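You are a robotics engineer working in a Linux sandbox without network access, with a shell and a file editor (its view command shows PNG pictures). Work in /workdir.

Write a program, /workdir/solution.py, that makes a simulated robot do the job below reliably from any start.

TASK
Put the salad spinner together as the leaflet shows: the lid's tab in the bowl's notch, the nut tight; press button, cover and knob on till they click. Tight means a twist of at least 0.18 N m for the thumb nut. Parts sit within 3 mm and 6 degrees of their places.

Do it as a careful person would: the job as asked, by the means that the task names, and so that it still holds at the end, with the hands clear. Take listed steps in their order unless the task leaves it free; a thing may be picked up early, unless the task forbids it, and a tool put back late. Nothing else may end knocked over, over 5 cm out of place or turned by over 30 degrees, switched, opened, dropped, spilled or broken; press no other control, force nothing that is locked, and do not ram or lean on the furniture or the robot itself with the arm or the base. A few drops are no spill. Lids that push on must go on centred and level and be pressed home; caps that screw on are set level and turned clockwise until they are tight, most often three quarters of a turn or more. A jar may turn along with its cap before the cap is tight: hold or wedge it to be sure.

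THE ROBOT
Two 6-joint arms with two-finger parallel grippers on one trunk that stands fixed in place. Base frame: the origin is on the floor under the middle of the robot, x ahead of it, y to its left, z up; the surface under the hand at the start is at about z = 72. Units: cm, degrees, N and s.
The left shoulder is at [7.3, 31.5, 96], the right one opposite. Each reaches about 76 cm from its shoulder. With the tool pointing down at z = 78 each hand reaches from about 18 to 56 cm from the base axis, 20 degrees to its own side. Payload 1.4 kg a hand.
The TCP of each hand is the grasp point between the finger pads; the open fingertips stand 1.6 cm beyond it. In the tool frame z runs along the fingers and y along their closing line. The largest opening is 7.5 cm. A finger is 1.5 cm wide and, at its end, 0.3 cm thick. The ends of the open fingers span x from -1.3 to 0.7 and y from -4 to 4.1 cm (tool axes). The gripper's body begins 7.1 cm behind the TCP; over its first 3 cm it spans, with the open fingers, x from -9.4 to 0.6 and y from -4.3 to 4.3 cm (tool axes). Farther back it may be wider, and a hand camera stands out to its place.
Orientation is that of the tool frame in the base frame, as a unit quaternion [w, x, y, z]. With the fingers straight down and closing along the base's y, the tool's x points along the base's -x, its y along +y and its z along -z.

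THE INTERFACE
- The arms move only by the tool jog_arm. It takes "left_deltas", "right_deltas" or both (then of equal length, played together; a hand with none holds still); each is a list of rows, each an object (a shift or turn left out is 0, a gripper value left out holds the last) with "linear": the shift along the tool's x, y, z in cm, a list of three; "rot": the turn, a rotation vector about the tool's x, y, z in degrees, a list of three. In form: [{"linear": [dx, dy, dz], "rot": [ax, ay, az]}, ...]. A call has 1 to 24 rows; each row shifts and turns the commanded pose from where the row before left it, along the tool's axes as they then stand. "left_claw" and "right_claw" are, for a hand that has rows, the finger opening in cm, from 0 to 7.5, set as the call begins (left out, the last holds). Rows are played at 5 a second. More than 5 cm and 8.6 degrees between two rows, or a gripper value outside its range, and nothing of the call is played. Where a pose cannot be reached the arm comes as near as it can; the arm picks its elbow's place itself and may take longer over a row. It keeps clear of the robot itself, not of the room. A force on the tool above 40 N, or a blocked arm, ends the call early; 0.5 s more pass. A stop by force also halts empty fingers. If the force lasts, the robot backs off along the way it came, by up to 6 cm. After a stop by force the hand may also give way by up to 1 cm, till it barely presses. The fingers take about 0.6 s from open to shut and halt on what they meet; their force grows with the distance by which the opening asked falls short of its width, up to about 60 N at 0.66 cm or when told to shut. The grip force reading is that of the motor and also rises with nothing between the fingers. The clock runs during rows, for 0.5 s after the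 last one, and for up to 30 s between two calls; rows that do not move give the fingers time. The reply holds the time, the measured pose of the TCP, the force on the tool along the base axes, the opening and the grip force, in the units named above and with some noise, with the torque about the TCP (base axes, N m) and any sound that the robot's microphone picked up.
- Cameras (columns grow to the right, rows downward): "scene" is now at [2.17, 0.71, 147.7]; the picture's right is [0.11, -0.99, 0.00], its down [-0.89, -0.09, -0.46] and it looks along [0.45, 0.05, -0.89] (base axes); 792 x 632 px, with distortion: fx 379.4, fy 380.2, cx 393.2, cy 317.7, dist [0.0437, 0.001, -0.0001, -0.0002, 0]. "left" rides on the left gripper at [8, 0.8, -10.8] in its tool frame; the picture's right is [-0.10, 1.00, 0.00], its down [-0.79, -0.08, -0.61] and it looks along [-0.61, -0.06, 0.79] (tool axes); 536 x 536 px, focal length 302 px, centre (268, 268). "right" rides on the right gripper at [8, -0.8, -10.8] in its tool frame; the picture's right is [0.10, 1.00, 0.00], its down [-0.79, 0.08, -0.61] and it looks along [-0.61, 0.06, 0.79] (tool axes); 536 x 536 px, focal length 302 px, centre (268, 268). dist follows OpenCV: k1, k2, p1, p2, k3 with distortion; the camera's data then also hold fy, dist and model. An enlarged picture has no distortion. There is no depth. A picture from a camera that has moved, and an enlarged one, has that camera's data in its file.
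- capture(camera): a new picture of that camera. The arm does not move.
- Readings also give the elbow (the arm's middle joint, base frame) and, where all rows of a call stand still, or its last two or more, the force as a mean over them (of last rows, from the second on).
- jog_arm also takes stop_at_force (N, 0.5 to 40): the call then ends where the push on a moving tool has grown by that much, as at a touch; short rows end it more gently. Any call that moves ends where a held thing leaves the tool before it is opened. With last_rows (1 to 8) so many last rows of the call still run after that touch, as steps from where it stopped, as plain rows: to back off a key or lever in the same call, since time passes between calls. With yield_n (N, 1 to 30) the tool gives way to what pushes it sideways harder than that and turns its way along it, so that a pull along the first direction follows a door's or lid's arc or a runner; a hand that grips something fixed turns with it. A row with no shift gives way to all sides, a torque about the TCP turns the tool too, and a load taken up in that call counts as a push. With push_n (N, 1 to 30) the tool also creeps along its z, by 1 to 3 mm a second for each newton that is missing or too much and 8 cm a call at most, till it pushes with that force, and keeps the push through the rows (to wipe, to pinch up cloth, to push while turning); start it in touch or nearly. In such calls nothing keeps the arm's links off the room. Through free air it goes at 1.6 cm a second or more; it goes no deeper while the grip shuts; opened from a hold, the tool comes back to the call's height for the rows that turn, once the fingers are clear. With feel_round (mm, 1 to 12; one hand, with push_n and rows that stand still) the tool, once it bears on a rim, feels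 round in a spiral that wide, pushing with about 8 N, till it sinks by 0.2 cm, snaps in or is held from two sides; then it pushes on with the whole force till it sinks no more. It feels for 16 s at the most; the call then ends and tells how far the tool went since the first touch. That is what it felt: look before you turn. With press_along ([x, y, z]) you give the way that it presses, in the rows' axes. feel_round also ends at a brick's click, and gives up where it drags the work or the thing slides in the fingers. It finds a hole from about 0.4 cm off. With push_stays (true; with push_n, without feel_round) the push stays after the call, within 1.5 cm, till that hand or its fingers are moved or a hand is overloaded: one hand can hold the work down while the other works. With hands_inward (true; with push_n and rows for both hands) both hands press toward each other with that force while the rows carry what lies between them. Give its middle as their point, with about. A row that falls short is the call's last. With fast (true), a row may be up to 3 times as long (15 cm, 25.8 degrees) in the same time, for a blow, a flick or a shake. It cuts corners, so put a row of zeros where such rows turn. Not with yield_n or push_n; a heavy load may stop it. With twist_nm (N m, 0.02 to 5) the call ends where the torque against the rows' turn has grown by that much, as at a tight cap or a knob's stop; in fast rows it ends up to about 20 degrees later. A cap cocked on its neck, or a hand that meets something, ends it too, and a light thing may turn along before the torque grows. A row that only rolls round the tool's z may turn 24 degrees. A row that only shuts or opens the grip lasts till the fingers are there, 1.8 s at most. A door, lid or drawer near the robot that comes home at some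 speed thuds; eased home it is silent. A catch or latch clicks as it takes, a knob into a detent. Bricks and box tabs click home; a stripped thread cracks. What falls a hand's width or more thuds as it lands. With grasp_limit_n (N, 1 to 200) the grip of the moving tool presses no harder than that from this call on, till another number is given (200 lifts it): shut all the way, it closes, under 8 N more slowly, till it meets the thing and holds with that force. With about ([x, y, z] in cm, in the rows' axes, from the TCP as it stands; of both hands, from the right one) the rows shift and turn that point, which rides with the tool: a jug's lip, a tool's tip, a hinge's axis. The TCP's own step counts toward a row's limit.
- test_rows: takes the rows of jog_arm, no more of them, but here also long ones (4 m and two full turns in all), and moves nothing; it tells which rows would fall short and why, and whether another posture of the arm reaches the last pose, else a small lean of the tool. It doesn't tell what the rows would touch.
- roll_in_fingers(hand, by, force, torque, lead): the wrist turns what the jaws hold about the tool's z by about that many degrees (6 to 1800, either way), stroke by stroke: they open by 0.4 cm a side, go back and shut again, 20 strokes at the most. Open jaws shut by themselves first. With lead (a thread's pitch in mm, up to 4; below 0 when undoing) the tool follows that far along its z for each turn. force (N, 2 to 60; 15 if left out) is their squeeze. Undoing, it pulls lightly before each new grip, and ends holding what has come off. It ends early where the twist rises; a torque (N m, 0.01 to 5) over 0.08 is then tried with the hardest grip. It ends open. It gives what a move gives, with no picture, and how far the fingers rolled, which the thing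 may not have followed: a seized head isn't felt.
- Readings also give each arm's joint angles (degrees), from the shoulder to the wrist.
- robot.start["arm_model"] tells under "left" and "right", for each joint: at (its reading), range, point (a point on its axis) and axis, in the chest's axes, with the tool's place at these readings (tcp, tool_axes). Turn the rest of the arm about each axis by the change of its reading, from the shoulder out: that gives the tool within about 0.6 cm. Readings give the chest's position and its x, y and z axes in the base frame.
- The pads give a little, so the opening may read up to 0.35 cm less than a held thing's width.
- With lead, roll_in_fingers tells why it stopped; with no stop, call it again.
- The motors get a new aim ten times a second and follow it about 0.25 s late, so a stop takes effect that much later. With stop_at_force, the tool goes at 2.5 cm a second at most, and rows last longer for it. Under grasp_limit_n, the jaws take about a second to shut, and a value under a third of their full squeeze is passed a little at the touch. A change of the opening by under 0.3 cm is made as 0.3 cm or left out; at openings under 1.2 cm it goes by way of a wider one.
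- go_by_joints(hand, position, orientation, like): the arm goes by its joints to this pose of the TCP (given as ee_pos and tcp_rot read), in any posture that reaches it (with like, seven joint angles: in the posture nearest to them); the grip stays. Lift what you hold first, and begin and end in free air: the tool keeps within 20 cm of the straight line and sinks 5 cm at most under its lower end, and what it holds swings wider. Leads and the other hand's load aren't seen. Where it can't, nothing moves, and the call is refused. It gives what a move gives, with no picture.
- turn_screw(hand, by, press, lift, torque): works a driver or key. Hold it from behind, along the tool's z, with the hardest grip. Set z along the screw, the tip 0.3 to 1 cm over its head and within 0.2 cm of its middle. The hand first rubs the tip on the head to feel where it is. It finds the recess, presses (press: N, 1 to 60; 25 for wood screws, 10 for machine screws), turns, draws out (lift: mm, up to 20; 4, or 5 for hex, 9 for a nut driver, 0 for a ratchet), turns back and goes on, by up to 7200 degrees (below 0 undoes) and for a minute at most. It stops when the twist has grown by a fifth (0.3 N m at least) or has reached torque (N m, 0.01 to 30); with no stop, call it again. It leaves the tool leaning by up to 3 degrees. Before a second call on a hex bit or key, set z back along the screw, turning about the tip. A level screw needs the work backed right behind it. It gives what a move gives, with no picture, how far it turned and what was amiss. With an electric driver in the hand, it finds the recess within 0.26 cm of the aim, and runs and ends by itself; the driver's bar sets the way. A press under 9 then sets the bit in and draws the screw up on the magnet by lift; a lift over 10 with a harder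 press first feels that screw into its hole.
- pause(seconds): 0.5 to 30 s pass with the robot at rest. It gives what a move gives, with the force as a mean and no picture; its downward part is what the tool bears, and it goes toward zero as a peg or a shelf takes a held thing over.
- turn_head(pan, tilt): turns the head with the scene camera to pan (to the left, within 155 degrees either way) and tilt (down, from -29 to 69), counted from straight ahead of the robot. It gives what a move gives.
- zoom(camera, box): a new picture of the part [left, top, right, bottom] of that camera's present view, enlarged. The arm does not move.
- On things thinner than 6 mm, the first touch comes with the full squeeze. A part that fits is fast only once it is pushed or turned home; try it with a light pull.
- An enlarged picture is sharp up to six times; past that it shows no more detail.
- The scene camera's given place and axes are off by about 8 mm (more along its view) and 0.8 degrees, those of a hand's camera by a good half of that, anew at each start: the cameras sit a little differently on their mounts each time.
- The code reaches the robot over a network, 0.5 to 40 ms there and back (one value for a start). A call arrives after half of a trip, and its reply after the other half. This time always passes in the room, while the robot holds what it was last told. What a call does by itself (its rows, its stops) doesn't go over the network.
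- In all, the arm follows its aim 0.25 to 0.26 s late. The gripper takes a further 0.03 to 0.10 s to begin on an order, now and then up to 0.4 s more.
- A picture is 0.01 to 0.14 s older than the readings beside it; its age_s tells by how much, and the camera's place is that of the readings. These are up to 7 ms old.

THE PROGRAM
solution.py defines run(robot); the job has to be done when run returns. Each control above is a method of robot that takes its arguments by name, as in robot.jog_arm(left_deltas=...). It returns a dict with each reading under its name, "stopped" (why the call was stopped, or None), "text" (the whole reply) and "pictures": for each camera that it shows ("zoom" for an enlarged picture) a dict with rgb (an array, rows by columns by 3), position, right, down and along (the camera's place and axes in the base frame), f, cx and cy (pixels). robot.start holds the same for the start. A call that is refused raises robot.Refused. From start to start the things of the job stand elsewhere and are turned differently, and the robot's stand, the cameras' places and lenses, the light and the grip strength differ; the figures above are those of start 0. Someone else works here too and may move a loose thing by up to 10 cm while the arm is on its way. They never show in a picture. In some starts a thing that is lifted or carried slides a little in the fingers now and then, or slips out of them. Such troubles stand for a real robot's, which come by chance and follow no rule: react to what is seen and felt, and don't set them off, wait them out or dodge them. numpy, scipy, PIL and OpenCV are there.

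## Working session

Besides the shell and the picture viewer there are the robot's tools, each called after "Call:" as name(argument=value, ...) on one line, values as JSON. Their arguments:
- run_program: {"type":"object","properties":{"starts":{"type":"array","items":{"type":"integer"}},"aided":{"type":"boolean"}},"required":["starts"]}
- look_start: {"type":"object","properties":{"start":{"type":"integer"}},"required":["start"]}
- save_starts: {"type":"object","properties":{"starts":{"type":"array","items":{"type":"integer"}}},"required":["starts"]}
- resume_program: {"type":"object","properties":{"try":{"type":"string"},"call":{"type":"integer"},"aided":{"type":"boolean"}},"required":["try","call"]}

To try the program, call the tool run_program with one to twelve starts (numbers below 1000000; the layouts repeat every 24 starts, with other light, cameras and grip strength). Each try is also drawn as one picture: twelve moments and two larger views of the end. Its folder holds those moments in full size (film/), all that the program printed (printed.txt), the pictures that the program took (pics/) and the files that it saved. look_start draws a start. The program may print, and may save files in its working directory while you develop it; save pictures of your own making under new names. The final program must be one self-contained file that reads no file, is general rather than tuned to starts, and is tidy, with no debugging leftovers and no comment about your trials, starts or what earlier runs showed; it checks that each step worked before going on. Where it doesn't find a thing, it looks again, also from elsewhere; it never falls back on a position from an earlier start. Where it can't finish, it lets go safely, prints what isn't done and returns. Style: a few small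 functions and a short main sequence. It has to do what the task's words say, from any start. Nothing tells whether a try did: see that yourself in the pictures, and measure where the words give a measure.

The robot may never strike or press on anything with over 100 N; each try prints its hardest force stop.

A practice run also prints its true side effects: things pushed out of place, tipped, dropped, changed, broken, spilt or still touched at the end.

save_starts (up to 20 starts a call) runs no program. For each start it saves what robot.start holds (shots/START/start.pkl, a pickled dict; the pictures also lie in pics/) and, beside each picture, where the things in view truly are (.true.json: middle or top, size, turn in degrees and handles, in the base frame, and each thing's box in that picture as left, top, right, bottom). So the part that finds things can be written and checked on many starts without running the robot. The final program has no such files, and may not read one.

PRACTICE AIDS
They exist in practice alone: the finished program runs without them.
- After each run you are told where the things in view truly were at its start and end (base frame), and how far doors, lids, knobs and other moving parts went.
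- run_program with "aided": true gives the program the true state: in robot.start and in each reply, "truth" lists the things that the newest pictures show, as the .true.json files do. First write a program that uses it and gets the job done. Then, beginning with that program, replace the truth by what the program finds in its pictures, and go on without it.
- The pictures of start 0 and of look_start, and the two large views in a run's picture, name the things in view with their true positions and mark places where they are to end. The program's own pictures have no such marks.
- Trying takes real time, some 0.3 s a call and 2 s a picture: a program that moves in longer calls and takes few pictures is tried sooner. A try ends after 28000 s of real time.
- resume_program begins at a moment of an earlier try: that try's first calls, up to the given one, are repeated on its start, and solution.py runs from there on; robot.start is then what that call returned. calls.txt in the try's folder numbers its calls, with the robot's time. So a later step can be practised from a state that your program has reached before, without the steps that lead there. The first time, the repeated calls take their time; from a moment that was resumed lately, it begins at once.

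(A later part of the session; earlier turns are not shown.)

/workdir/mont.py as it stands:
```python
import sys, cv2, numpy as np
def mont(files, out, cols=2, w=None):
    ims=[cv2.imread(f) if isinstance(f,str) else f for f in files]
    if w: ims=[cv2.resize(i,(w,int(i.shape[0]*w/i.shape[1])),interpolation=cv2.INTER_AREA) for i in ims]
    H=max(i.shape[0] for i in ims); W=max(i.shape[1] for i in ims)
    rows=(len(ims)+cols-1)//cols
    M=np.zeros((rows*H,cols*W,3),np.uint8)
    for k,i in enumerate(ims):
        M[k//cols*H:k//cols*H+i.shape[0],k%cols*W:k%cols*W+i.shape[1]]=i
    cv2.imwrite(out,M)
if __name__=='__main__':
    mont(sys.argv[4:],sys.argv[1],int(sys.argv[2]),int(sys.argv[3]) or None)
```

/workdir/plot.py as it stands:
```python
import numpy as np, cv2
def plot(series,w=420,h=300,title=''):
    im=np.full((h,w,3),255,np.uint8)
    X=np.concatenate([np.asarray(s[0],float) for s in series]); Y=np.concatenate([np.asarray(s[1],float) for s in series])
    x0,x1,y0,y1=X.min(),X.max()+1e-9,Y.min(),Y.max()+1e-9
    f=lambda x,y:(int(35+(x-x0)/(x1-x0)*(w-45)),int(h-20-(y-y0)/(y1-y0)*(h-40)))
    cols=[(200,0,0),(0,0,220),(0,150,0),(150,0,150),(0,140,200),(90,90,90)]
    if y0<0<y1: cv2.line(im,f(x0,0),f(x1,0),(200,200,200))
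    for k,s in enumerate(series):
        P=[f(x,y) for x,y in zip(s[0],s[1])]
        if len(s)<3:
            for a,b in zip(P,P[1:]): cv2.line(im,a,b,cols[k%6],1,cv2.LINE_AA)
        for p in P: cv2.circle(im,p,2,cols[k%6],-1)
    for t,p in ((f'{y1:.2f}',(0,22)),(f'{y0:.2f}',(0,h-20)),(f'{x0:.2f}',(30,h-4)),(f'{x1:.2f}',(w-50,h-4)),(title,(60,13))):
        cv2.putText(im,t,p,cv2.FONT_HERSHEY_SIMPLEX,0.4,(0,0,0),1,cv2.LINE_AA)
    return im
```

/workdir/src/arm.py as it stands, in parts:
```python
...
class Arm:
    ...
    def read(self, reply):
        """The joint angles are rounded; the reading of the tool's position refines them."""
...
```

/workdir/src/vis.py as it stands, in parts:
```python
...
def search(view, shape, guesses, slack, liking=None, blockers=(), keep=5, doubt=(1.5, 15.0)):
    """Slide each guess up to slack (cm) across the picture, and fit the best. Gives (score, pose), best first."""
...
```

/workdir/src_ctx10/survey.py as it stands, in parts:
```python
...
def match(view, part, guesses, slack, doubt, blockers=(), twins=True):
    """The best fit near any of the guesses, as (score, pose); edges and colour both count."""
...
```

View /workdir/v/a.png

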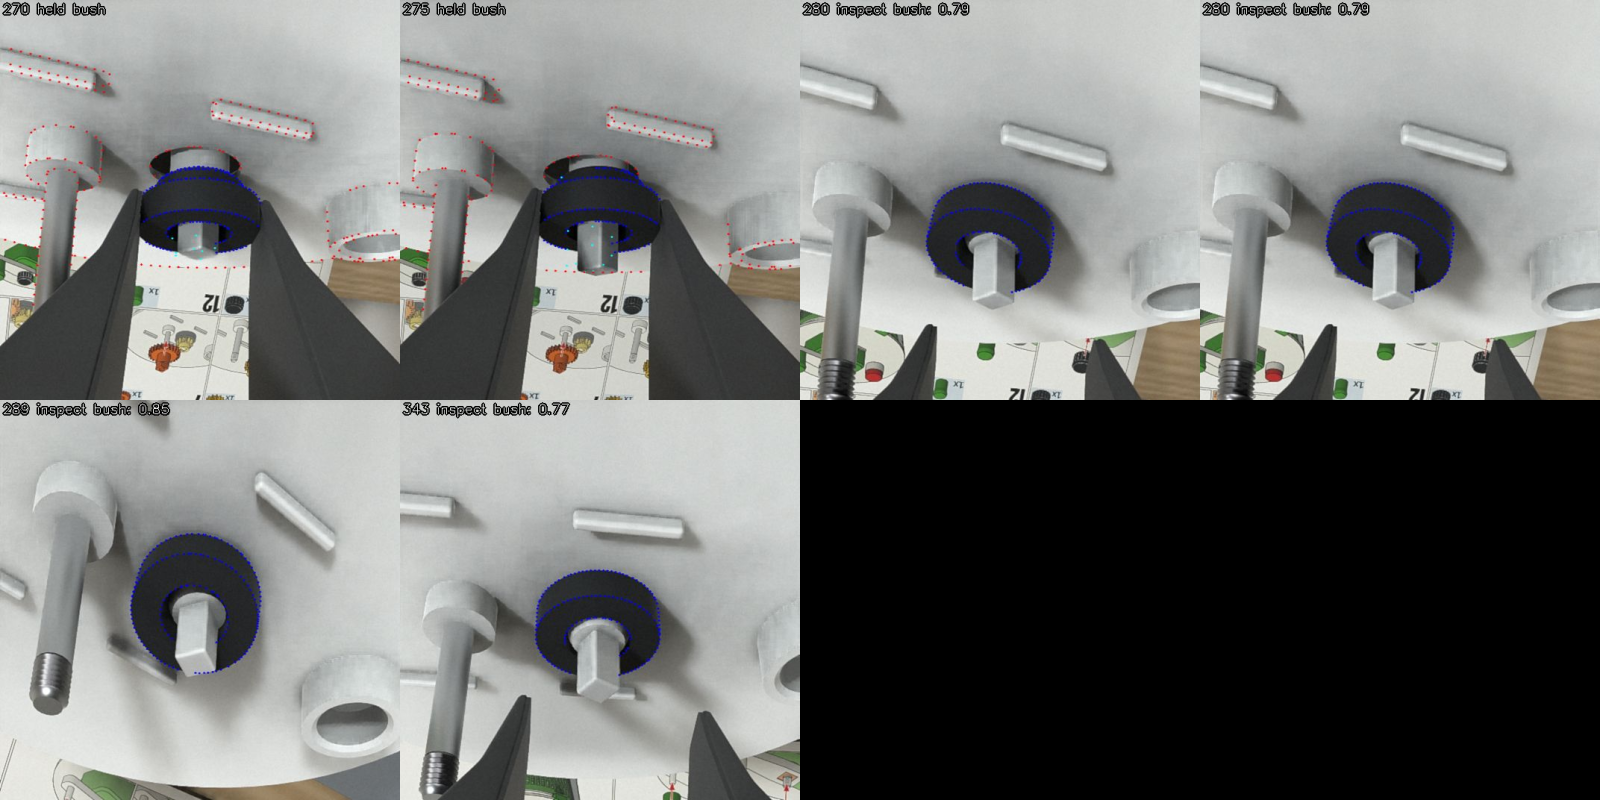

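```bash
cd /workdir && python - <<'E'
import glob,re,collections
D=collections.defaultdict(list)
for f in sorted(glob.glob('runs/05[24]*/log.txt')):
    L=open(f).read().splitlines()
    for i,l in enumerate(L):
        if '  down [' in l:
            name=L[i+1].split('down ')[1].split(' real')[0]
            v=[float(x) for x in re.search(r'\[(.*)\]',l)[1].split()]
            ins=next((x for x in L[i:i+60] if 'INSPECT' in x),'')
            m=re.search(r'\[(.*)\]',ins)
            D[name].append((f.split('/')[1][2:].replace('_start',':'),v[:3],[float(x) for x in m[1].split()] if m else None))
for n,v in D.items():
    print('==',n)
    print(' | '.join('%s %.2f %.2f %.2f>%s'%(a,*b,c and '%.2f %.2f %.0f'%tuple(c)) for a,b,c in v))
E
```

```text
== basket
2:24 0.51 0.39 1.31>0.32 0.00 0 | 2:26 -0.23 0.06 1.14>0.05 0.01 0 | 2:27 -0.30 0.05 0.80>0.10 0.00 0 | 2:41 -0.18 -0.21 0.96>0.09 0.02 0 | 2:42 -0.07 0.25 0.92>0.11 0.01 0 | 2:43 0.04 -0.05 0.96>0.08 0.02 0 | 2:44 -0.18 -0.00 0.70>0.05 0.01 0 | 2:45 0.44 -0.05 1.05>0.02 0.01 0 | 2:46 -0.25 0.09 0.81>0.05 0.00 0 | 2:47 -0.18 0.16 0.71>2.10 2.31 3 | 2:54 0.18 -0.19 1.11>0.03 0.00 0 | 2:60 -0.26 -0.02 1.08>0.06 0.00 0 | 4:26 0.25 0.04 1.06>0.07 0.02 0 | 4:41 0.10 0.25 1.05>0.04 0.00 0 | 4:43 -0.28 0.02 0.77>0.08 0.00 0 | 4:47 -0.29 0.08 0.83>0.06 0.02 0 | 4:48 0.54 0.15 1.09>0.11 0.02 0 | 4:54 -0.25 -0.03 0.80>0.13 0.01 0 | 4:56 -0.05 0.14 0.85>0.04 0.00 0 | 4:58 -0.05 0.21 1.10>0.06 0.04 0 | 4:62 0.39 -0.06 1.04>0.07 0.01 0 | 4:63 -0.34 0.05 0.85>0.13 0.01 0 | 4:79 -0.21 0.03 1.00>0.14 0.02 0
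== drive plate
2:24 0.05 -0.00 0.28>0.18 0.04 0 | 2:26 -0.04 0.04 0.03>0.08 0.03 0 | 2:27 0.00 0.01 0.03>0.03 0.04 0 | 2:41 0.08 0.02 0.25>0.01 0.00 0 | 2:42 -0.09 0.01 0.06>0.08 0.04 0 | 2:43 -0.27 0.01 0.03>0.26 0.03 0 | 2:44 0.42 -0.02 0.46>0.41 0.30 2 | 2:44 -0.02 0.08 0.12>0.08 0.00 0 | 2:45 -0.07 -0.03 0.09>0.03 0.00 0 | 2:46 -0.22 -0.02 -0.01>0.18 0.02 0 | 2:54 0.07 0.04 0.06>0.05 0.01 0 | 2:60 -0.05 0.03 0.04>0.15 0.03 0 | 4:26 -0.12 0.03 -0.02>0.05 0.02 0 | 4:41 -0.07 0.01 0.15>0.03 0.03 0 | 4:43 -0.02 -0.00 0.07>0.09 0.02 0 | 4:47 -0.10 0.03 -0.03>0.08 0.07 0 | 4:48 -0.08 -0.03 0.14>0.04 0.01 0 | 4:54 -0.03 0.00 0.02>0.05 0.01 0 | 4:56 0.05 -0.01 0.05>0.08 0.03 0 | 4:58 -0.08 -0.00 0.03>0.02 0.03 0 | 4:62 -0.11 -0.01 -0.00>0.10 0.00 0 | 4:63 -0.10 -0.02 0.01>0.10 0.01 0 | 4:79 -0.03 -0.05 0.01>0.04 0.05 0
== lid
2:24 -0.08 0.03 -0.03>0.09 0.02 0 | 2:26 0.03 0.06 0.03>0.06 0.01 0 | 2:27 0.03 0.02 -0.02>0.02 0.03 0 | 2:41 0.08 -0.03 0.02>0.08 0.01 0 | 2:42 -0.00 0.06 0.06>0.09 0.01 0 | 2:43 0.06 0.06 0.06>0.08 0.02 0 | 2:44 -0.05 -0.01 -0.02>0.10 0.01 0 | 2:45 -0.00 -0.09 0.17>0.16 0.00 0 | 2:46 -0.13 0.02 0.01>0.13 0.02 0 | 2:54 0.13 -0.02 0.01>0.12 0.01 0 | 2:60 -0.05 -0.08 -0.02>0.09 0.02 0 | 4:26 -0.00 -0.04 0.01>0.04 0.00 0 | 4:41 0.08 -0.00 0.03>0.07 0.02 0 | 4:43 0.08 -0.04 0.08>0.08 0.00 0 | 4:47 -0.00 0.02 0.06>0.02 0.06 0 | 4:48 -0.04 0.03 0.09>0.05 0.01 0 | 4:54 -0.00 0.04 0.04>0.03 0.01 0 | 4:56 0.07 -0.06 0.03>0.09 0.02 0 | 4:58 -0.01 0.00 0.10>0.01 0.03 0 | 4:62 0.14 -0.01 0.08>0.13 0.00 0 | 4:63 0.11 0.02 0.04>0.12 0.00 0 | 4:79 -0.03 -0.00 0.09>0.04 0.01 0
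== bush
2:24 -0.07 0.05 0.34>0.06 0.00 0 | 2:27 0.42 0.02 0.62>0.08 0.02 0 | 2:41 -0.09 0.00 0.48>0.07 0.00 0 | 2:42 -0.08 -0.01 0.33>0.07 0.01 0 | 2:43 -0.00 0.07 0.53>0.08 0.01 0 | 2:44 0.47 -0.05 0.62>0.15 0.05 0 | 2:45 -0.09 0.01 0.35>0.13 0.03 0 | 2:46 0.04 0.01 0.25>0.05 0.00 0 | 2:54 -0.14 0.07 0.20>0.07 0.00 0 | 2:60 -0.19 0.06 0.21>0.05 0.01 0 | 4:26 0.43 -0.04 0.64>0.05 0.00 0 | 4:41 0.10 -0.04 0.64>0.03 0.00 0 | 4:43 0.10 -0.16 0.57>0.08 0.52 3 | 4:43 0.04 -0.18 0.64>0.44 0.48 5 | 4:43 0.42 -0.04 0.62>0.58 0.55 12 | 4:43 0.42 0.06 0.62>0.47 0.11 3 | 4:47 -0.07 0.03 0.20>0.02 0.01 0 | 4:48 0.34 -0.01 0.63>0.03 0.02 0 | 4:54 0.01 0.01 0.62>0.04 0.00 0 | 4:56 -0.18 0.10 0.45>0.07 0.01 0 | 4:58 0.08 0.02 0.60>0.06 0.01 0 | 4:62 0.48 -0.00 0.59>0.08 0.00 0 | 4:63 -0.03 0.04 0.55>0.02 0.00 0 | 4:79 0.40 0.23 0.62>0.22 0.41 12 | 4:79 0.03 0.05 0.46>0.07 0.00 0
== small gear
2:24 0.25 -0.01 -0.03>0.06 0.01 0 | 2:27 0.08 -0.09 -0.02>0.15 0.06 0 | 2:41 -0.03 0.00 -0.03>0.07 0.02 0 | 2:42 0.09 0.02 -0.01>0.09 0.06 0 | 2:43 0.09 -0.00 -0.02>0.06 0.03 0 | 2:44 -0.08 -0.02 -0.01>0.10 0.04 0 | 2:45 -0.02 -0.05 -0.04>0.01 0.04 0 | 2:46 -0.04 -0.00 -0.02>0.04 0.02 0 | 2:54 -0.01 0.03 -0.01>0.05 0.01 0 | 2:60 -0.01 0.04 0.14>0.06 0.02 0 | 4:26 0.12 -0.02 -0.04>0.05 0.02 0 | 4:41 -0.03 0.02 0.00>0.05 0.02 0 | 4:47 0.17 -0.00 0.02>0.01 0.01 0 | 4:48 -0.04 -0.03 0.03>0.11 0.00 1 | 4:54 -0.03 0.04 -0.00>0.05 0.02 0 | 4:56 0.06 0.02 0.09>0.06 0.02 0 | 4:58 0.01 -0.01 -0.02>0.04 0.03 1 | 4:62 -0.03 -0.03 0.04>0.16 0.00 0 | 4:63 -0.24 0.03 0.01>0.03 0.06 0 | 4:79 -0.15 0.10 0.02>0.10 0.02 0
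== large gear
2:24 -0.01 0.03 0.03>0.03 0.00 0 | 2:27 -0.04 -0.01 0.04>0.05 0.04 0 | 2:41 0.08 -0.00 0.04>0.07 0.06 0 | 2:42 -0.11 -0.04 0.07>0.10 0.04 0 | 2:43 -0.18 0.01 0.05>0.13 0.04 0 | 2:44 -0.08 0.02 0.06>0.02 0.09 1 | 2:45 -0.11 0.03 -0.00>0.11 0.01 0 | 2:46 0.00 -0.03 0.05>0.03 0.04 0 | 2:54 -0.03 -0.02 0.00>0.07 0.07 0 | 2:60 -0.06 0.02 -0.01>0.08 0.02 0 | 4:26 0.02 -0.01 0.04>0.01 0.02 0 | 4:41 0.03 0.03 0.03>0.05 0.03 0 | 4:47 -0.02 0.03 0.05>0.03 0.06 0 | 4:48 0.08 0.01 0.01>0.05 0.00 0 | 4:54 -0.15 0.02 0.04>0.03 0.00 0 | 4:56 -0.00 -0.01 0.08>0.01 0.07 0 | 4:58 0.04 0.02 0.00>0.01 0.03 0 | 4:62 0.05 -0.05 0.05>0.06 0.04 0 | 4:63 0.04 -0.04 0.03>0.04 0.06 0 | 4:79 -0.07 0.00 0.06>0.02 0.02 0
== button
2:24 0.10 -0.02 0.08>0.07 0.02 2 | 2:27 0.10 -0.01 0.07>0.08 0.08 0 | 2:41 0.09 -0.01 0.07>0.09 0.07 0 | 2:42 0.06 -0.01 0.18>0.14 0.05 1 | 2:43 0.08 -0.01 0.10>0.04 0.04 0 | 2:44 0.15 0.02 0.08>0.08 0.02 2 | 2:45 0.02 0.03 0.03>0.04 0.07 0 | 2:46 0.06 -0.00 0.10>0.03 0.06 0 | 2:54 0.10 -0.03 0.07>0.04 0.04 0 | 2:60 0.04 -0.02 0.04>0.04 0.07 0 | 4:26 0.07 -0.02 0.10>0.09 0.09 0 | 4:41 0.11 -0.02 0.08>0.09 0.07 0 | 4:47 0.02 0.02 0.06>0.02 0.05 0 | 4:48 -0.02 -0.05 0.10>0.06 0.04 1 | 4:54 0.02 -0.01 0.07>0.06 0.06 0 | 4:56 0.10 0.00 0.06>0.02 0.02 1 | 4:58 0.06 -0.03 0.10>0.02 0.03 1 | 4:62 0.08 -0.00 0.08>0.01 0.01 1 | 4:63 0.11 0.01 0.07>0.05 0.01 1 | 4:79 0.14 0.01 0.07>0.19 0.04 2
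== cover
2:24 0.04 -0.05 0.13>0.10 0.01 0 | 2:27 0.03 0.04 0.15>0.00 0.02 0 | 2:42 0.02 0.06 0.12>0.01 0.00 0 | 2:45 0.05 -0.02 0.16>0.08 0.07 0 | 2:46 0.03 -0.05 0.13>0.01 0.01 0 | 2:54 0.02 -0.13 0.14>0.10 0.01 0 | 2:60 0.04 -0.02 0.13>0.00 0.01 0 | 4:26 0.04 0.03 0.13>0.02 0.00 0 | 4:41 0.04 0.03 0.14>0.34 0.02 0 | 4:47 0.07 -0.05 0.15>0.01 0.01 0 | 4:48 0.13 -0.26 0.20>0.07 0.02 0 | 4:54 0.02 0.04 0.14>0.00 0.01 0 | 4:56 -0.00 0.03 0.12>0.01 0.01 0 | 4:58 0.05 -0.01 0.17>0.09 0.04 0 | 4:62 0.05 0.03 0.16>0.01 0.00 1 | 4:63 0.09 0.04 0.20>0.02 0.01 0 | 4:79 -0.01 0.04 0.13>0.13 0.13 0
== crank
2:24 0.11 0.01 0.07>0.07 0.10 4 | 2:27 0.14 0.00 0.07>0.14 0.06 1 | 2:42 0.12 -0.02 0.07>0.09 0.06 2 | 2:45 0.17 -0.01 0.06>0.15 0.10 0 | 2:46 0.15 0.03 0.06>0.11 0.12 0 | 2:54 0.09 0.01 0.06>0.09 0.02 0 | 2:60 0.07 -0.02 0.08>0.02 0.08 1 | 4:26 0.15 0.02 0.05>0.13 0.01 0 | 4:41 0.00 0.01 0.06>0.07 0.08 2 | 4:47 0.07 -0.01 0.07>0.07 0.06 1 | 4:48 0.19 -0.00 0.06>0.08 0.20 3 | 4:54 0.15 0.06 0.06>0.10 0.10 0 | 4:56 0.11 -0.01 0.10>0.06 0.06 1 | 4:58 0.10 -0.00 0.11>0.08 0.15 2 | 4:62 0.08 0.00 0.08>0.10 0.04 1 | 4:63 0.13 0.02 0.08>0.07 0.10 1 | 4:79 -0.15 0.03 0.06>0.16 0.07 1
== nut
2:24 0.09 -0.01 0.00>None | 2:27 0.10 0.00 -0.01>0.09 0.01 0 | 2:42 0.11 0.01 -0.03>0.15 0.08 0 | 2:45 0.11 -0.00 0.01>0.23 0.05 1 | 2:46 0.15 -0.00 -0.04>0.17 0.06 0 | 2:54 0.12 0.01 -0.03>0.15 0.07 0 | 2:60 0.10 0.00 -0.01>0.17 0.06 0 | 4:26 0.19 0.03 -0.08>0.12 0.05 0 | 4:41 0.14 0.02 -0.06>0.17 0.10 0 | 4:47 0.14 0.01 -0.03>0.17 0.08 0 | 4:48 0.10 -0.02 0.02>0.15 0.03 0 | 4:54 0.16 0.01 -0.06>0.19 0.10 0 | 4:56 0.13 0.02 -0.07>0.12 0.09 0 | 4:58 0.20 0.02 -0.11>0.18 0.13 0 | 4:62 0.13 0.01 -0.07>0.10 0.08 0 | 4:63 0.12 0.00 -0.05>0.20 0.13 0 | 4:79 0.13 0.02 -0.10>0.14 0.13 0
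== knob
2:24 0.12 -0.01 0.41>0.13 0.07 0 | 2:27 -0.03 -0.02 0.14>0.01 0.01 0 | 2:42 0.08 -0.00 0.28>0.06 0.02 0 | 2:45 0.09 0.02 0.26>0.03 0.01 0 | 2:46 0.10 0.01 0.21>0.14 0.02 0 | 2:54 0.02 -0.03 0.14>0.03 0.01 0 | 2:60 0.02 -0.00 0.39>0.06 0.05 0 | 4:26 0.14 -0.03 0.21>0.09 0.04 1 | 4:41 -0.05 0.01 0.18>0.01 0.02 1 | 4:47 0.10 0.04 0.23>0.13 0.08 1 | 4:48 0.13 -0.02 0.47>0.23 0.07 1 | 4:54 0.02 0.01 0.16>0.01 0.01 0 | 4:56 0.07 -0.03 0.35>0.14 0.02 0 | 4:58 0.08 -0.04 0.15>0.15 0.06 0 | 4:62 0.03 0.01 0.16>0.09 0.02 1 | 4:63 0.09 -0.01 0.18>0.03 0.04 1 | 4:63 0.07 0.03 0.39>0.03 0.04 1 | 4:79 0.06 -0.03 0.33>0.02 0.00 0
```

```bash
cd /workdir && python - <<'E'
import glob,re,collections,numpy as np
D=collections.defaultdict(list)
for f in sorted(glob.glob('runs/05[124]*/log.txt')):
    if '054_start43' in f: continue
    for l in open(f):
        m=re.match(r'\s*\d+\s+\d+\s+(track|refind|sight|INSPECT|find|watch) ([a-z ]+?) (?:\[.*?\] )?(\d\.\d\d) ',l)
        if m: D[m[1],m[2]].append(float(m[3]))
        m=re.match(r'\s*\d+\s+\d+\s+(lid|held|nut|crank|lens|bowl|mate) (\d\.\d\d) ',l)
        if m: D[m[1],''].append(float(m[2]))
for k in sorted(D):
    v=np.sort(D[k]); print(k,len(v),v[:8],np.median(v))
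E
```

```text
('INSPECT', 'basket') 34 [0.55 0.73 0.76 0.76 0.77 0.78 0.78 0.78] 0.81
('INSPECT', 'bush') 33 [0.73 0.73 0.73 0.75 0.77 0.78 0.78 0.79] 0.84
('INSPECT', 'button') 30 [0.61 0.63 0.64 0.66 0.67 0.68 0.69 0.69] 0.84
('INSPECT', 'cover') 27 [0.78 0.78 0.79 0.8  0.8  0.81 0.81 0.82] 0.86
('INSPECT', 'crank') 27 [0.72 0.74 0.75 0.77 0.81 0.82 0.82 0.83] 0.84
('INSPECT', 'drive plate') 34 [0.75 0.77 0.77 0.77 0.78 0.78 0.78 0.78] 0.81
('INSPECT', 'knob') 17 [0.84 0.86 0.89 0.89 0.89 0.9  0.9  0.9 ] 0.9
('INSPECT', 'large gear') 30 [0.57 0.61 0.62 0.63 0.63 0.63 0.64 0.65] 0.695
('INSPECT', 'lid') 32 [0.79 0.8  0.8  0.8  0.81 0.81 0.81 0.81] 0.825
('INSPECT', 'nut') 26 [0.7  0.74 0.77 0.78 0.8  0.8  0.82 0.83] 0.845
('INSPECT', 'small gear') 30 [0.61 0.65 0.65 0.66 0.67 0.67 0.7  0.7 ] 0.78
('bowl', '') 204 [0.57 0.58 0.59 0.6  0.62 0.62 0.63 0.63] 0.73
('crank', '') 103 [0.73 0.73 0.74 0.74 0.75 0.77 0.78 0.78] 0.87
('find', 'basket') 38 [0.85 0.87 0.87 0.87 0.88 0.88 0.88 0.89] 0.905
('find', 'bowl') 35 [0.75 0.75 0.75 0.75 0.76 0.77 0.77 0.78] 0.79
('find', 'bush') 43 [0.38 0.39 0.39 0.42 0.43 0.45 0.69 0.8 ] 0.9
('find', 'button') 45 [0.22 0.23 0.24 0.33 0.38 0.39 0.77 0.8 ] 0.95
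('find', 'cover') 38 [0.82 0.86 0.88 0.89 0.89 0.91 0.91 0.91] 0.93
('find', 'crank') 54 [0.26 0.27 0.31 0.33 0.33 0.34 0.37 0.37] 0.87
('find', 'drive plate') 45 [0.15 0.17 0.17 0.17 0.18 0.18 0.19 0.21] 0.8
('find', 'knob') 34 [0.8  0.84 0.84 0.85 0.85 0.86 0.86 0.87] 0.9
('find', 'large gear') 38 [0.63 0.65 0.66 0.75 0.75 0.76 0.77 0.77] 0.81
('find', 'lid') 36 [0.15 0.79 0.8  0.8  0.82 0.82 0.83 0.84] 0.86
('find', 'nut') 43 [0.09 0.23 0.23 0.26 0.33 0.38 0.4  0.44] 0.91
('find', 'small gear') 72 [0.17 0.17 0.18 0.19 0.2  0.2  0.21 0.21] 0.695
('held', '') 2319 [0.27 0.6  0.6  0.62 0.62 0.62 0.63 0.63] 0.83
('lens', '') 204 [0.67 0.79 0.79 0.79 0.8  0.8  0.8  0.8 ] 0.86
('lid', '') 2535 [0.29 0.3  0.36 0.36 0.5  0.5  0.51 0.51] 0.74
('mate', '') 18 [0.7  0.72 0.73 0.75 0.76 0.76 0.76 0.77] 0.78
('nut', '') 458 [0.65 0.66 0.68 0.69 0.69 0.69 0.69 0.69] 0.82
('refind', 'basket') 37 [0.22 0.24 0.58 0.87 0.87 0.87 0.88 0.89] 0.9
('refind', 'bush') 47 [0.06 0.09 0.26 0.8  0.81 0.84 0.84 0.85] 0.92
('refind', 'button') 36 [0.03 0.1  0.19 0.52 0.57 0.76 0.79 0.8 ] 0.95
('refind', 'cover') 63 [0.05 0.06 0.22 0.82 0.83 0.85 0.86 0.87] 0.93
('refind', 'crank') 41 [0.08 0.78 0.8  0.82 0.84 0.84 0.84 0.86] 0.89
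('refind', 'drive plate') 35 [0.14 0.75 0.76 0.76 0.77 0.77 0.78 0.78] 0.81
('refind', 'knob') 37 [0.83 0.85 0.85 0.85 0.86 0.88 0.88 0.88] 0.9
('refind', 'large gear') 36 [0.03 0.74 0.76 0.77 0.78 0.78 0.78 0.78] 0.81
('refind', 'lid') 40 [0.8  0.81 0.82 0.82 0.82 0.84 0.84 0.85] 0.86
('refind', 'nut') 32 [0.72 0.8  0.85 0.85 0.87 0.88 0.88 0.89] 0.91
('refind', 'small gear') 42 [0.2  0.62 0.63 0.63 0.74 0.74 0.74 0.74] 0.77
('sight', 'basket') 105 [0.21 0.25 0.51 0.56 0.68 0.69 0.7  0.71] 0.85
('sight', 'bush') 136 [0.06 0.21 0.39 0.48 0.61 0.65 0.65 0.67] 0.77
('sight', 'button') 105 [0.05 0.06 0.72 0.73 0.74 0.75 0.75 0.75] 0.85
('sight', 'cover') 179 [0.29 0.63 0.68 0.72 0.73 0.74 0.75 0.79] 0.89
('sight', 'crank') 123 [0.72 0.74 0.78 0.78 0.79 0.8  0.8  0.8 ] 0.87
('sight', 'drive plate') 103 [0.23 0.64 0.69 0.69 0.71 0.71 0.72 0.72] 0.79
('sight', 'knob') 111 [0.64 0.69 0.69 0.71 0.76 0.76 0.78 0.79] 0.89
('sight', 'large gear') 106 [0.05 0.61 0.69 0.7  0.71 0.72 0.73 0.74] 0.8
('sight', 'lid') 120 [0.7  0.73 0.74 0.74 0.74 0.74 0.75 0.75] 0.81
('sight', 'nut') 93 [0.51 0.62 0.62 0.64 0.66 0.7  0.71 0.71] 0.79
('sight', 'small gear') 126 [0.7  0.71 0.73 0.75 0.75 0.75 0.76 0.76] 0.82
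('track', 'basket') 36 [0.38 0.45 0.7  0.74 0.74 0.76 0.76 0.77] 0.79
('track', 'bowl') 173 [0.72 0.73 0.73 0.73 0.73 0.73 0.73 0.73] 0.79
('track', 'drive plate') 40 [0.74 0.75 0.75 0.75 0.75 0.75 0.75 0.75] 0.8
('track', 'lid') 369 [0.46 0.56 0.61 0.75 0.78 0.78 0.79 0.79] 0.83
('watch', 'basket') 329 [0.46 0.5  0.55 0.56 0.56 0.57 0.59 0.6 ] 0.85
('watch', 'drive plate') 280 [0.73 0.73 0.73 0.73 0.73 0.73 0.74 0.74] 0.8
('watch', 'lid') 728 [0.7  0.71 0.71 0.71 0.71 0.71 0.71 0.72] 0.77
```

```bash
cd /workdir && grep -H "find small gear\|find bush\|find nut\|find button\|find crank" runs/05[124]*/log.txt | awk '{for(i=1;i<=NF;i++) if($i ~ /\]$/ && $(i+1)>0.44 && $(i+1)<0.74) print}' | cut -c6-150; python - <<'E'
import cv2,numpy as np,glob
f=sorted(glob.glob('/workdir/runs/054_start68/v0021*'))[0]
im=cv2.imread(f); hsv=cv2.cvtColor(im,cv2.COLOR_BGR2HSV)
print(im.shape)
for (x,y) in [(425,320),(420,340),(372,345),(400,360),(365,280),(440,310),(531,190),(545,180)]: print(x,y,hsv[y,x],im[y,x])
print(np.median(hsv[450:600,100:700].reshape(-1,3),axis=0))
E
```

```text
051_start32/log.txt: 720  740   find crank [ 31.8 -43.2  73.2] 0.73 (32.64 -40.42 72.35 t0.5 y-95.0)
051_start36/log.txt:  26   10   find bush [ 40.5 -29.7  73.2] 0.45 (40.52 -28.97 72.90 t37.2 y-0.9)
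051_start38/log.txt: 297  308   find small gear [40.5  9.  73.2] 0.63 (40.38 9.06 72.80 t0.1 y76.4)
051_start38/log.txt: 299  308   find small gear [40.5  9.  73.2] 0.63 (40.38 9.06 72.80 t0.1 y76.4)
051_start38/log.txt: 303  316   find small gear [39.6  9.  73.2] 0.55 (39.37 8.86 72.77 t0.6 y-12.9)
051_start38/log.txt: 307  320   find small gear [39.   9.  73.2] 0.65 (39.00 8.84 72.65 t1.0 y77.2)
051_start38/log.txt: 312  325   find small gear [39.3  8.7 73.2] 0.67 (39.40 8.96 72.91 t0.8 y-12.9)
051_start38/log.txt: 366  395   find small gear [40.5  9.3 73.2] 0.62 (40.63 9.23 72.89 t0.1 y-12.9)
051_start38/log.txt: 368  395   find small gear [40.8  9.3 73.2] 0.63 (40.68 9.24 72.80 t0.0 y-12.9)
051_start38/log.txt: 372  404   find small gear [39.6  9.3 73.2] 0.55 (39.64 9.02 72.80 t0.6 y-12.4)
051_start38/log.txt: 376  409   find small gear [39.3  9.3 73.2] 0.62 (39.35 9.03 72.66 t0.9 y-12.1)
051_start38/log.txt: 380  415   find small gear [39.6  9.  73.2] 0.69 (39.70 9.12 72.90 t0.8 y77.8)
052_start26/log.txt: 345  356   find bush [65.4  0.9 73.2] 0.69 (57.28 0.16 82.08 t9.3 y2.3)
052_start42/log.txt: 372  376   find small gear [30.6  5.7 73.2] 0.62 (30.50 5.47 72.23 t0.2 y30.4)
052_start42/log.txt: 375  376   find small gear [30.6  5.7 73.2] 0.62 (30.48 5.46 72.29 t0.2 y30.4)
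052_start42/log.txt: 379  387   find small gear [30.   6.6 73.2] 0.66 (30.13 5.81 71.85 t0.8 y30.4)
052_start42/log.txt: 383  390   find small gear [29.7  7.5 73.2] 0.72 (29.67 5.92 71.61 t1.5 y30.5)
052_start43/log.txt:  29    9   find small gear [38.7 10.5 73.2] 0.63 (38.77 10.64 72.66 t0.1 y46.6)
052_start43/log.txt:  32    9   find small gear [38.7 10.5 73.2] 0.62 (38.76 10.64 72.67 t0.2 y46.5)
052_start43/log.txt:  38   30   find small gear [38.1 13.5 73.2] 0.67 (38.19 12.99 71.95 t3.4 y45.0)
052_start43/log.txt:  42   34   find small gear [36.  13.5 73.2] 0.70 (36.57 12.35 71.34 t4.0 y44.9)
052_start43/log.txt: 326  360   find small gear [38.7 10.5 73.2] 0.63 (38.78 10.64 72.64 t0.1 y46.6)
052_start43/log.txt: 329  360   find small gear [38.7 10.5 73.2] 0.62 (38.77 10.64 72.66 t0.2 y46.6)
052_start43/log.txt: 335  372   find small gear [38.4 11.7 73.2] 0.68 (38.62 11.20 72.61 t0.5 y45.6)
052_start43/log.txt: 339  377   find small gear [37.8 11.4 73.2] 0.69 (38.05 11.24 72.39 t1.2 y45.6)
052_start44/log.txt:  35    9   find nut [ 24.3 -49.2  73.2] 0.47 (25.26 -46.65 73.89 t89.9 y-156.6)
054_start43/log.txt:  29    9   find small gear [38.7 10.5 73.2] 0.62 (38.77 10.65 72.69 t0.1 y46.6)
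054_start43/log.txt:  32    9   find small gear [38.7 10.5 73.2] 0.62 (38.77 10.66 72.67 t0.1 y46.6)
054_start43/log.txt:  38   29   find small gear [38.1 13.5 73.2] 0.67 (38.19 12.97 71.94 t3.3 y45.0)
054_start43/log.txt:  42   33   find small gear [36.3 13.5 73.2] 0.71 (36.61 12.37 71.31 t4.0 y45.0)
054_start43/log.txt: 363  405   find bush [60.  -8.7 73.2] 0.71 (52.81 -7.35 82.93 t9.7 y2.5)
054_start62/log.txt:  29   12   find small gear [38.7  9.  73.2] 0.73 (38.63 9.10 72.79 t0.1 y-13.3)
054_start79/log.txt:  31    8   find nut [ 36.9 -54.6  73.2] 0.71 (37.71 -56.73 71.39 t31.1 y-4.1)
(632, 792, 3)
425 320 [ 10 151 202] [ 82 120 202]
420 340 [ 11 160 206] [ 77 126 206]
372 345 [  8 162 175] [ 64  94 175]
400 360 [169  64 187] [158 140 187]
365 280 [ 11 164 231] [ 82 136 231]
440 310 [ 13 152 203] [ 82 133 203]
531 190 [ 22 212 156] [ 26 123 156]
545 180 [ 24 211 179] [ 31 148 179]
[ 19.  71. 180.]
```

```bash
cd /workdir && cat dev.py | head -60; cat an47.py; ls runs/054_start68/pics | head; ls shots | wc -l; ls shots/0 shots/0/pics
```

```text
import pickle,sys,glob,json,time,os
_src=lambda *n:exec(compile(''.join(open(f'/workdir/src/{k}.py').read() for k in n),'src','exec'),globals())
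_src('kin','vis')
from mont import mont
from plot import plot
np.set_printoptions(precision=2,suppress=True,linewidth=200)
def draw(view,items,blockers=(),k=1.0,txt=None,flip=False,gain=1.0):
    im=cv2.resize(np.clip(view.rgb[:,:,::-1]*float(gain),0,255).astype(np.uint8),None,fx=k,fy=k,interpolation=cv2.INTER_CUBIC if k>1 else cv2.INTER_AREA)
    for n,(sh,T) in enumerate(items):
        P,_=outline(view,sh,T,[x for m,x in enumerate(items) if m!=n]+list(blockers),900)
        for u in (view.project(apply(T,P))[0]+0.5)*k-0.5: cv2.circle(im,(int(u[0]*16),int(u[1]*16)),10,[(255,0,0),(255,0,255),(255,255,0),(0,0,255)][n%4],-1,cv2.LINE_AA,4)
    if flip: im=im[::-1,::-1].copy()
    if txt: cv2.putText(im,txt,(3,14),0,0.45,(0,0,0),3); cv2.putText(im,txt,(3,14),0,0.45,(255,255,255),1)
    return im
def surveys(): return {int(f.split('start')[1].split('/')[0]):pickle.load(open(f,'rb')) for f in sorted(glob.glob('/workdir/runs/01[012]_start*/log.pkl'))}

NAMES={'bowl':'spinner bowl','basket':'spinner basket','drive plate':'drive plate','lid':'spinner lid','bush':'bearing bush','small gear':'small gear','large gear':'large gear','button':'brake button','cover':'gear cover','crank':'crank arm','nut':'thumb nut','knob':'crank knob'}
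ORI={'crank':(-2.6,0,-1.3),'lid':(0,0.2,-2.25),'drive plate':(0,0,-1.55)}
def true_poses(n,t):
    o=pose(ORI.get(n,(0,0,-t['size'][2]/2))); y=t.get('yaw',-90)
    if not t.get('tilt'): return [pose(t['centre'])@turn(z=y)@o]
    out=[]
    for a in range(0,360,15):
        R=turn(z=a)@turn(y=t['tilt']); b=np.arange(0,360,2.0)
        e=[abs(wrap(np.degrees(np.arctan2(*(R@turn(z=k))[1::-1,0]))-y)) for k in b]
        out.append(pose(t['centre'])@R@turn(z=b[np.argmin(e)])@o)
    return out
def load_run(run):
    """views of a run: dict call -> (View, record)"""
    d=glob.glob(f'/workdir/runs/{run}*')[0]; calls=[int(l.split()[0]) for l in open(d+'/calls.txt') if l.split()[-1]=='zoom']
    pics=sorted(glob.glob(d+'/pics/*_zoom.png'),key=lambda f:int(f.split('/')[-1].split('_')[0])); m=dict(zip(calls[::-1],pics[::-1]))
    recs={r['call']:r for r in pickle.load(open(d+'/views.pkl','rb'))}
    def get(call):
        r=recs[call]; return View(dict(rgb=cv2.imread(m[call])[:,:,::-1],f=r['f'],cx=r['centre'][0]+0.5,cy=r['centre'][1]+0.5),r['camera']),r
    return recs,get
def state(run,name): return pickle.load(open(glob.glob(f'/workdir/runs/{run}*/ck_{name}.pkl')[0],'rb'))
def dp(T): return '(%.2f %.2f %.2f t%.1f y%.1f)' % (*T[:3, 3], tilt(T), yaw_of(T))
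_src('models','parts','survey','arm','plan')
from dev import *
from multiprocessing import Pool
S=surveys()
def one(k):
    L=S[k]; parts=make_parts(); wide=View(L['table']); known=[]; line=''; C0=wide.camera; corr=np.eye(4); res={}
    for n in ('basket','drive plate','lid','bowl','cover','crank','large gear','small gear','button','knob','bush','nut'):
        p=parts[n]; B=blobs(wide,p,known)
        if NAMES[n] not in L['zooms']: line+=f' {n}:nozoom'; continue
        z=L['zooms'][NAMES[n]]; v=View(z,corr@camera_pose(z)); t=L['truth'][NAMES[n]]; c=apply(corr,t['centre'])
        d=[np.linalg.norm((b-c)[:2]) for b in B]
        if not len(B) or min(d)>7: line+=f' {n}:NOBLOB'; continue
        i=int(np.argmin(d)); s,T=locate(v,p,B[i],*(((72,),(0.15,0.3)) if n=='bowl' else ((71.5,73,74.5),(2,10)) if p.big else ((72.4,),(0.5,15)))); p.pose=T; known.append(p)
        et=tilt(T)-t.get('tilt',0); ey=wrap(np.degrees(np.arctan2(T[1,0],T[0,0]))-t.get('yaw',-90),p.period) if p.period else 0
        if n=='bowl': ey=np.degrees(np.arctan2(T[1,0],T[0,0]))+90
        res[n]=s
        if s<0.72 or abs(et)>6 or abs(ey)>6 or i>1: line+=f' | {n} s{s:.2f} i{i} et{et:.0f}/{t.get("tilt",0)} ey{ey:.0f}'
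        if n in ('bush','nut') : # the other black part, and wrong shapes
            o='nut' if n=='bush' else 'bush'; res['x'+n]=-locate(v,parts[o],B[i],(72.4,),(0.5,15))[0]
        if n=='lid':
            up=unit(np.median([q.pose[:3,2] for q in known],axis=0)); R=rot(np.degrees(np.cross(up,UP))); corr=pose(wide.eye,R)@pose(-wide.eye)
            corr=pose([0,0,BOARD-np.median([(corr@q.pose)[2,3]-f for q,f in zip(known,(0,1.02,1.12))])])@corr
            for q in known: q.pose=corr@q.pose
            wide=View(L['table'],corr@C0)
    return k,line,res
if __name__=='__main__':
    R={}
    with Pool(2) as pool:
        for k,line,res in pool.map(one,sorted(S)):
            if line: print(k,line)
            for n,s in res.items(): R.setdefault(n,[]).append(s)
    print({n:round(min(r),2) for n,r in R.items()})
000_left.json
000_left.png
000_right.json
000_right.png
000_scene.json
000_scene.png
007_scene.json
007_scene.png
008_zoom.json
008_zoom.png
32
shots/0:
pics
start.pkl

shots/0/pics:
000_left.json
000_left.png
000_left.true.json
000_right.json
000_right.png
000_right.true.json
000_scene.json
000_scene.png
000_scene.true.json
```

Call:
save_starts(starts=[900,901,902,903,904,905,906,907,908,909,910,911,912,913,914,915,916,917,918,919])

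```text
shots/900: start.pkl, pics/000_scene.true.json, pics/000_right.true.json, pics/000_left.true.json
shots/901: start.pkl, pics/000_scene.true.json, pics/000_right.true.json, pics/000_left.true.json
shots/902: start.pkl, pics/000_scene.true.json, pics/000_right.true.json, pics/000_left.true.json
shots/903: start.pkl, pics/000_scene.true.json, pics/000_right.true.json, pics/000_left.true.json
shots/904: start.pkl, pics/000_scene.true.json, pics/000_right.true.json, pics/000_left.true.json
shots/905: start.pkl, pics/000_scene.true.json, pics/000_right.true.json, pics/000_left.true.json
shots/906: start.pkl, pics/000_scene.true.json, pics/000_right.true.json, pics/000_left.true.json
shots/907: start.pkl, pics/000_scene.true.json, pics/000_right.true.json, pics/000_left.true.json
shots/908: start.pkl, pics/000_scene.true.json, pics/000_right.true.json, pics/000_left.true.json
shots/909: start.pkl, pics/000_scene.true.json, pics/000_right.true.json, pics/000_left.true.json
shots/910: start.pkl, pics/000_scene.true.json, pics/000_right.true.json, pics/000_left.true.json
shots/911: start.pkl, pics/000_scene.true.json, pics/000_right.true.json, pics/000_left.true.json
shots/912: start.pkl, pics/000_scene.true.json, pics/000_right.true.json, pics/000_left.true.json
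shots/913: start.pkl, pics/000_scene.true.json, pics/000_right.true.json, pics/000_left.true.json
shots/914: start.pkl, pics/000_scene.true.json, pics/000_right.true.json, pics/000_left.true.json
shots/915: start.pkl, pics/000_scene.true.json, pics/000_right.true.json, pics/000_left.true.json
shots/916: start.pkl, pics/000_scene.true.json, pics/000_right.true.json, pics/000_left.true.json
shots/917: start.pkl, pics/000_scene.true.json, pics/000_right.true.json, pics/000_left.true.json
shots/918: start.pkl, pics/000_scene.true.json, pics/000_right.true.json, pics/000_left.true.json
shots/919: start.pkl, pics/000_scene.true.json, pics/000_right.true.json, pics/000_left.true.json
```

Call:
save_starts(starts=[920,921,922,923,924,925,926,927,928,929,930,931,932,933,934,935,936,937,938,939])

```text
shots/920: start.pkl, pics/000_scene.true.json, pics/000_right.true.json, pics/000_left.true.json
shots/921: start.pkl, pics/000_scene.true.json, pics/000_right.true.json, pics/000_left.true.json
shots/922: start.pkl, pics/000_scene.true.json, pics/000_right.true.json, pics/000_left.true.json
shots/923: start.pkl, pics/000_scene.true.json, pics/000_right.true.json, pics/000_left.true.json
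shots/924: start.pkl, pics/000_scene.true.json, pics/000_right.true.json, pics/000_left.true.json
shots/925: start.pkl, pics/000_scene.true.json, pics/000_right.true.json, pics/000_left.true.json
shots/926: start.pkl, pics/000_scene.true.json, pics/000_right.true.json, pics/000_left.true.json
shots/927: start.pkl, pics/000_scene.true.json, pics/000_right.true.json, pics/000_left.true.json
shots/928: start.pkl, pics/000_scene.true.json, pics/000_right.true.json, pics/000_left.true.json
shots/929: start.pkl, pics/000_scene.true.json, pics/000_right.true.json, pics/000_left.true.json
shots/930: start.pkl, pics/000_scene.true.json, pics/000_right.true.json, pics/000_left.true.json
shots/931: start.pkl, pics/000_scene.true.json, pics/000_right.true.json, pics/000_left.true.json
shots/932: start.pkl, pics/000_scene.true.json, pics/000_right.true.json, pics/000_left.true.json
shots/933: start.pkl, pics/000_scene.true.json, pics/000_right.true.json, pics/000_left.true.json
shots/934: start.pkl, pics/000_scene.true.json, pics/000_right.true.json, pics/000_left.true.json
shots/935: start.pkl, pics/000_scene.true.json, pics/000_right.true.json, pics/000_left.true.json
shots/936: start.pkl, pics/000_scene.true.json, pics/000_right.true.json, pics/000_left.true.json
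shots/937: start.pkl, pics/000_scene.true.json, pics/000_right.true.json, pics/000_left.true.json
shots/938: start.pkl, pics/000_scene.true.json, pics/000_right.true.json, pics/000_left.true.json
shots/939: start.pkl, pics/000_scene.true.json, pics/000_right.true.json, pics/000_left.true.json
```

Call:
save_starts(starts=[940,941,942,943,944,945,946,947,948,949,950,951,952,953,954,955,956,957,958,959])

```text
shots/940: start.pkl, pics/000_scene.true.json, pics/000_right.true.json, pics/000_left.true.json
shots/941: start.pkl, pics/000_scene.true.json, pics/000_right.true.json, pics/000_left.true.json
shots/942: start.pkl, pics/000_scene.true.json, pics/000_right.true.json, pics/000_left.true.json
shots/943: start.pkl, pics/000_scene.true.json, pics/000_right.true.json, pics/000_left.true.json
shots/944: start.pkl, pics/000_scene.true.json, pics/000_right.true.json, pics/000_left.true.json
shots/945: start.pkl, pics/000_scene.true.json, pics/000_right.true.json, pics/000_left.true.json
shots/946: start.pkl, pics/000_scene.true.json, pics/000_right.true.json, pics/000_left.true.json
shots/947: start.pkl, pics/000_scene.true.json, pics/000_right.true.json, pics/000_left.true.json
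shots/948: start.pkl, pics/000_scene.true.json, pics/000_right.true.json, pics/000_left.true.json
shots/949: start.pkl, pics/000_scene.true.json, pics/000_right.true.json, pics/000_left.true.json
shots/950: start.pkl, pics/000_scene.true.json, pics/000_right.true.json, pics/000_left.true.json
shots/951: start.pkl, pics/000_scene.true.json, pics/000_right.true.json, pics/000_left.true.json
shots/952: start.pkl, pics/000_scene.true.json, pics/000_right.true.json, pics/000_left.true.json
shots/953: start.pkl, pics/000_scene.true.json, pics/000_right.true.json, pics/000_left.true.json
shots/954: start.pkl, pics/000_scene.true.json, pics/000_right.true.json, pics/000_left.true.json
shots/955: start.pkl, pics/000_scene.true.json, pics/000_right.true.json, pics/000_left.true.json
shots/956: start.pkl, pics/000_scene.true.json, pics/000_right.true.json, pics/000_left.true.json
shots/957: start.pkl, pics/000_scene.true.json, pics/000_right.true.json, pics/000_left.true.json
shots/958: start.pkl, pics/000_scene.true.json, pics/000_right.true.json, pics/000_left.true.json
shots/959: start.pkl, pics/000_scene.true.json, pics/000_right.true.json, pics/000_left.true.json
```

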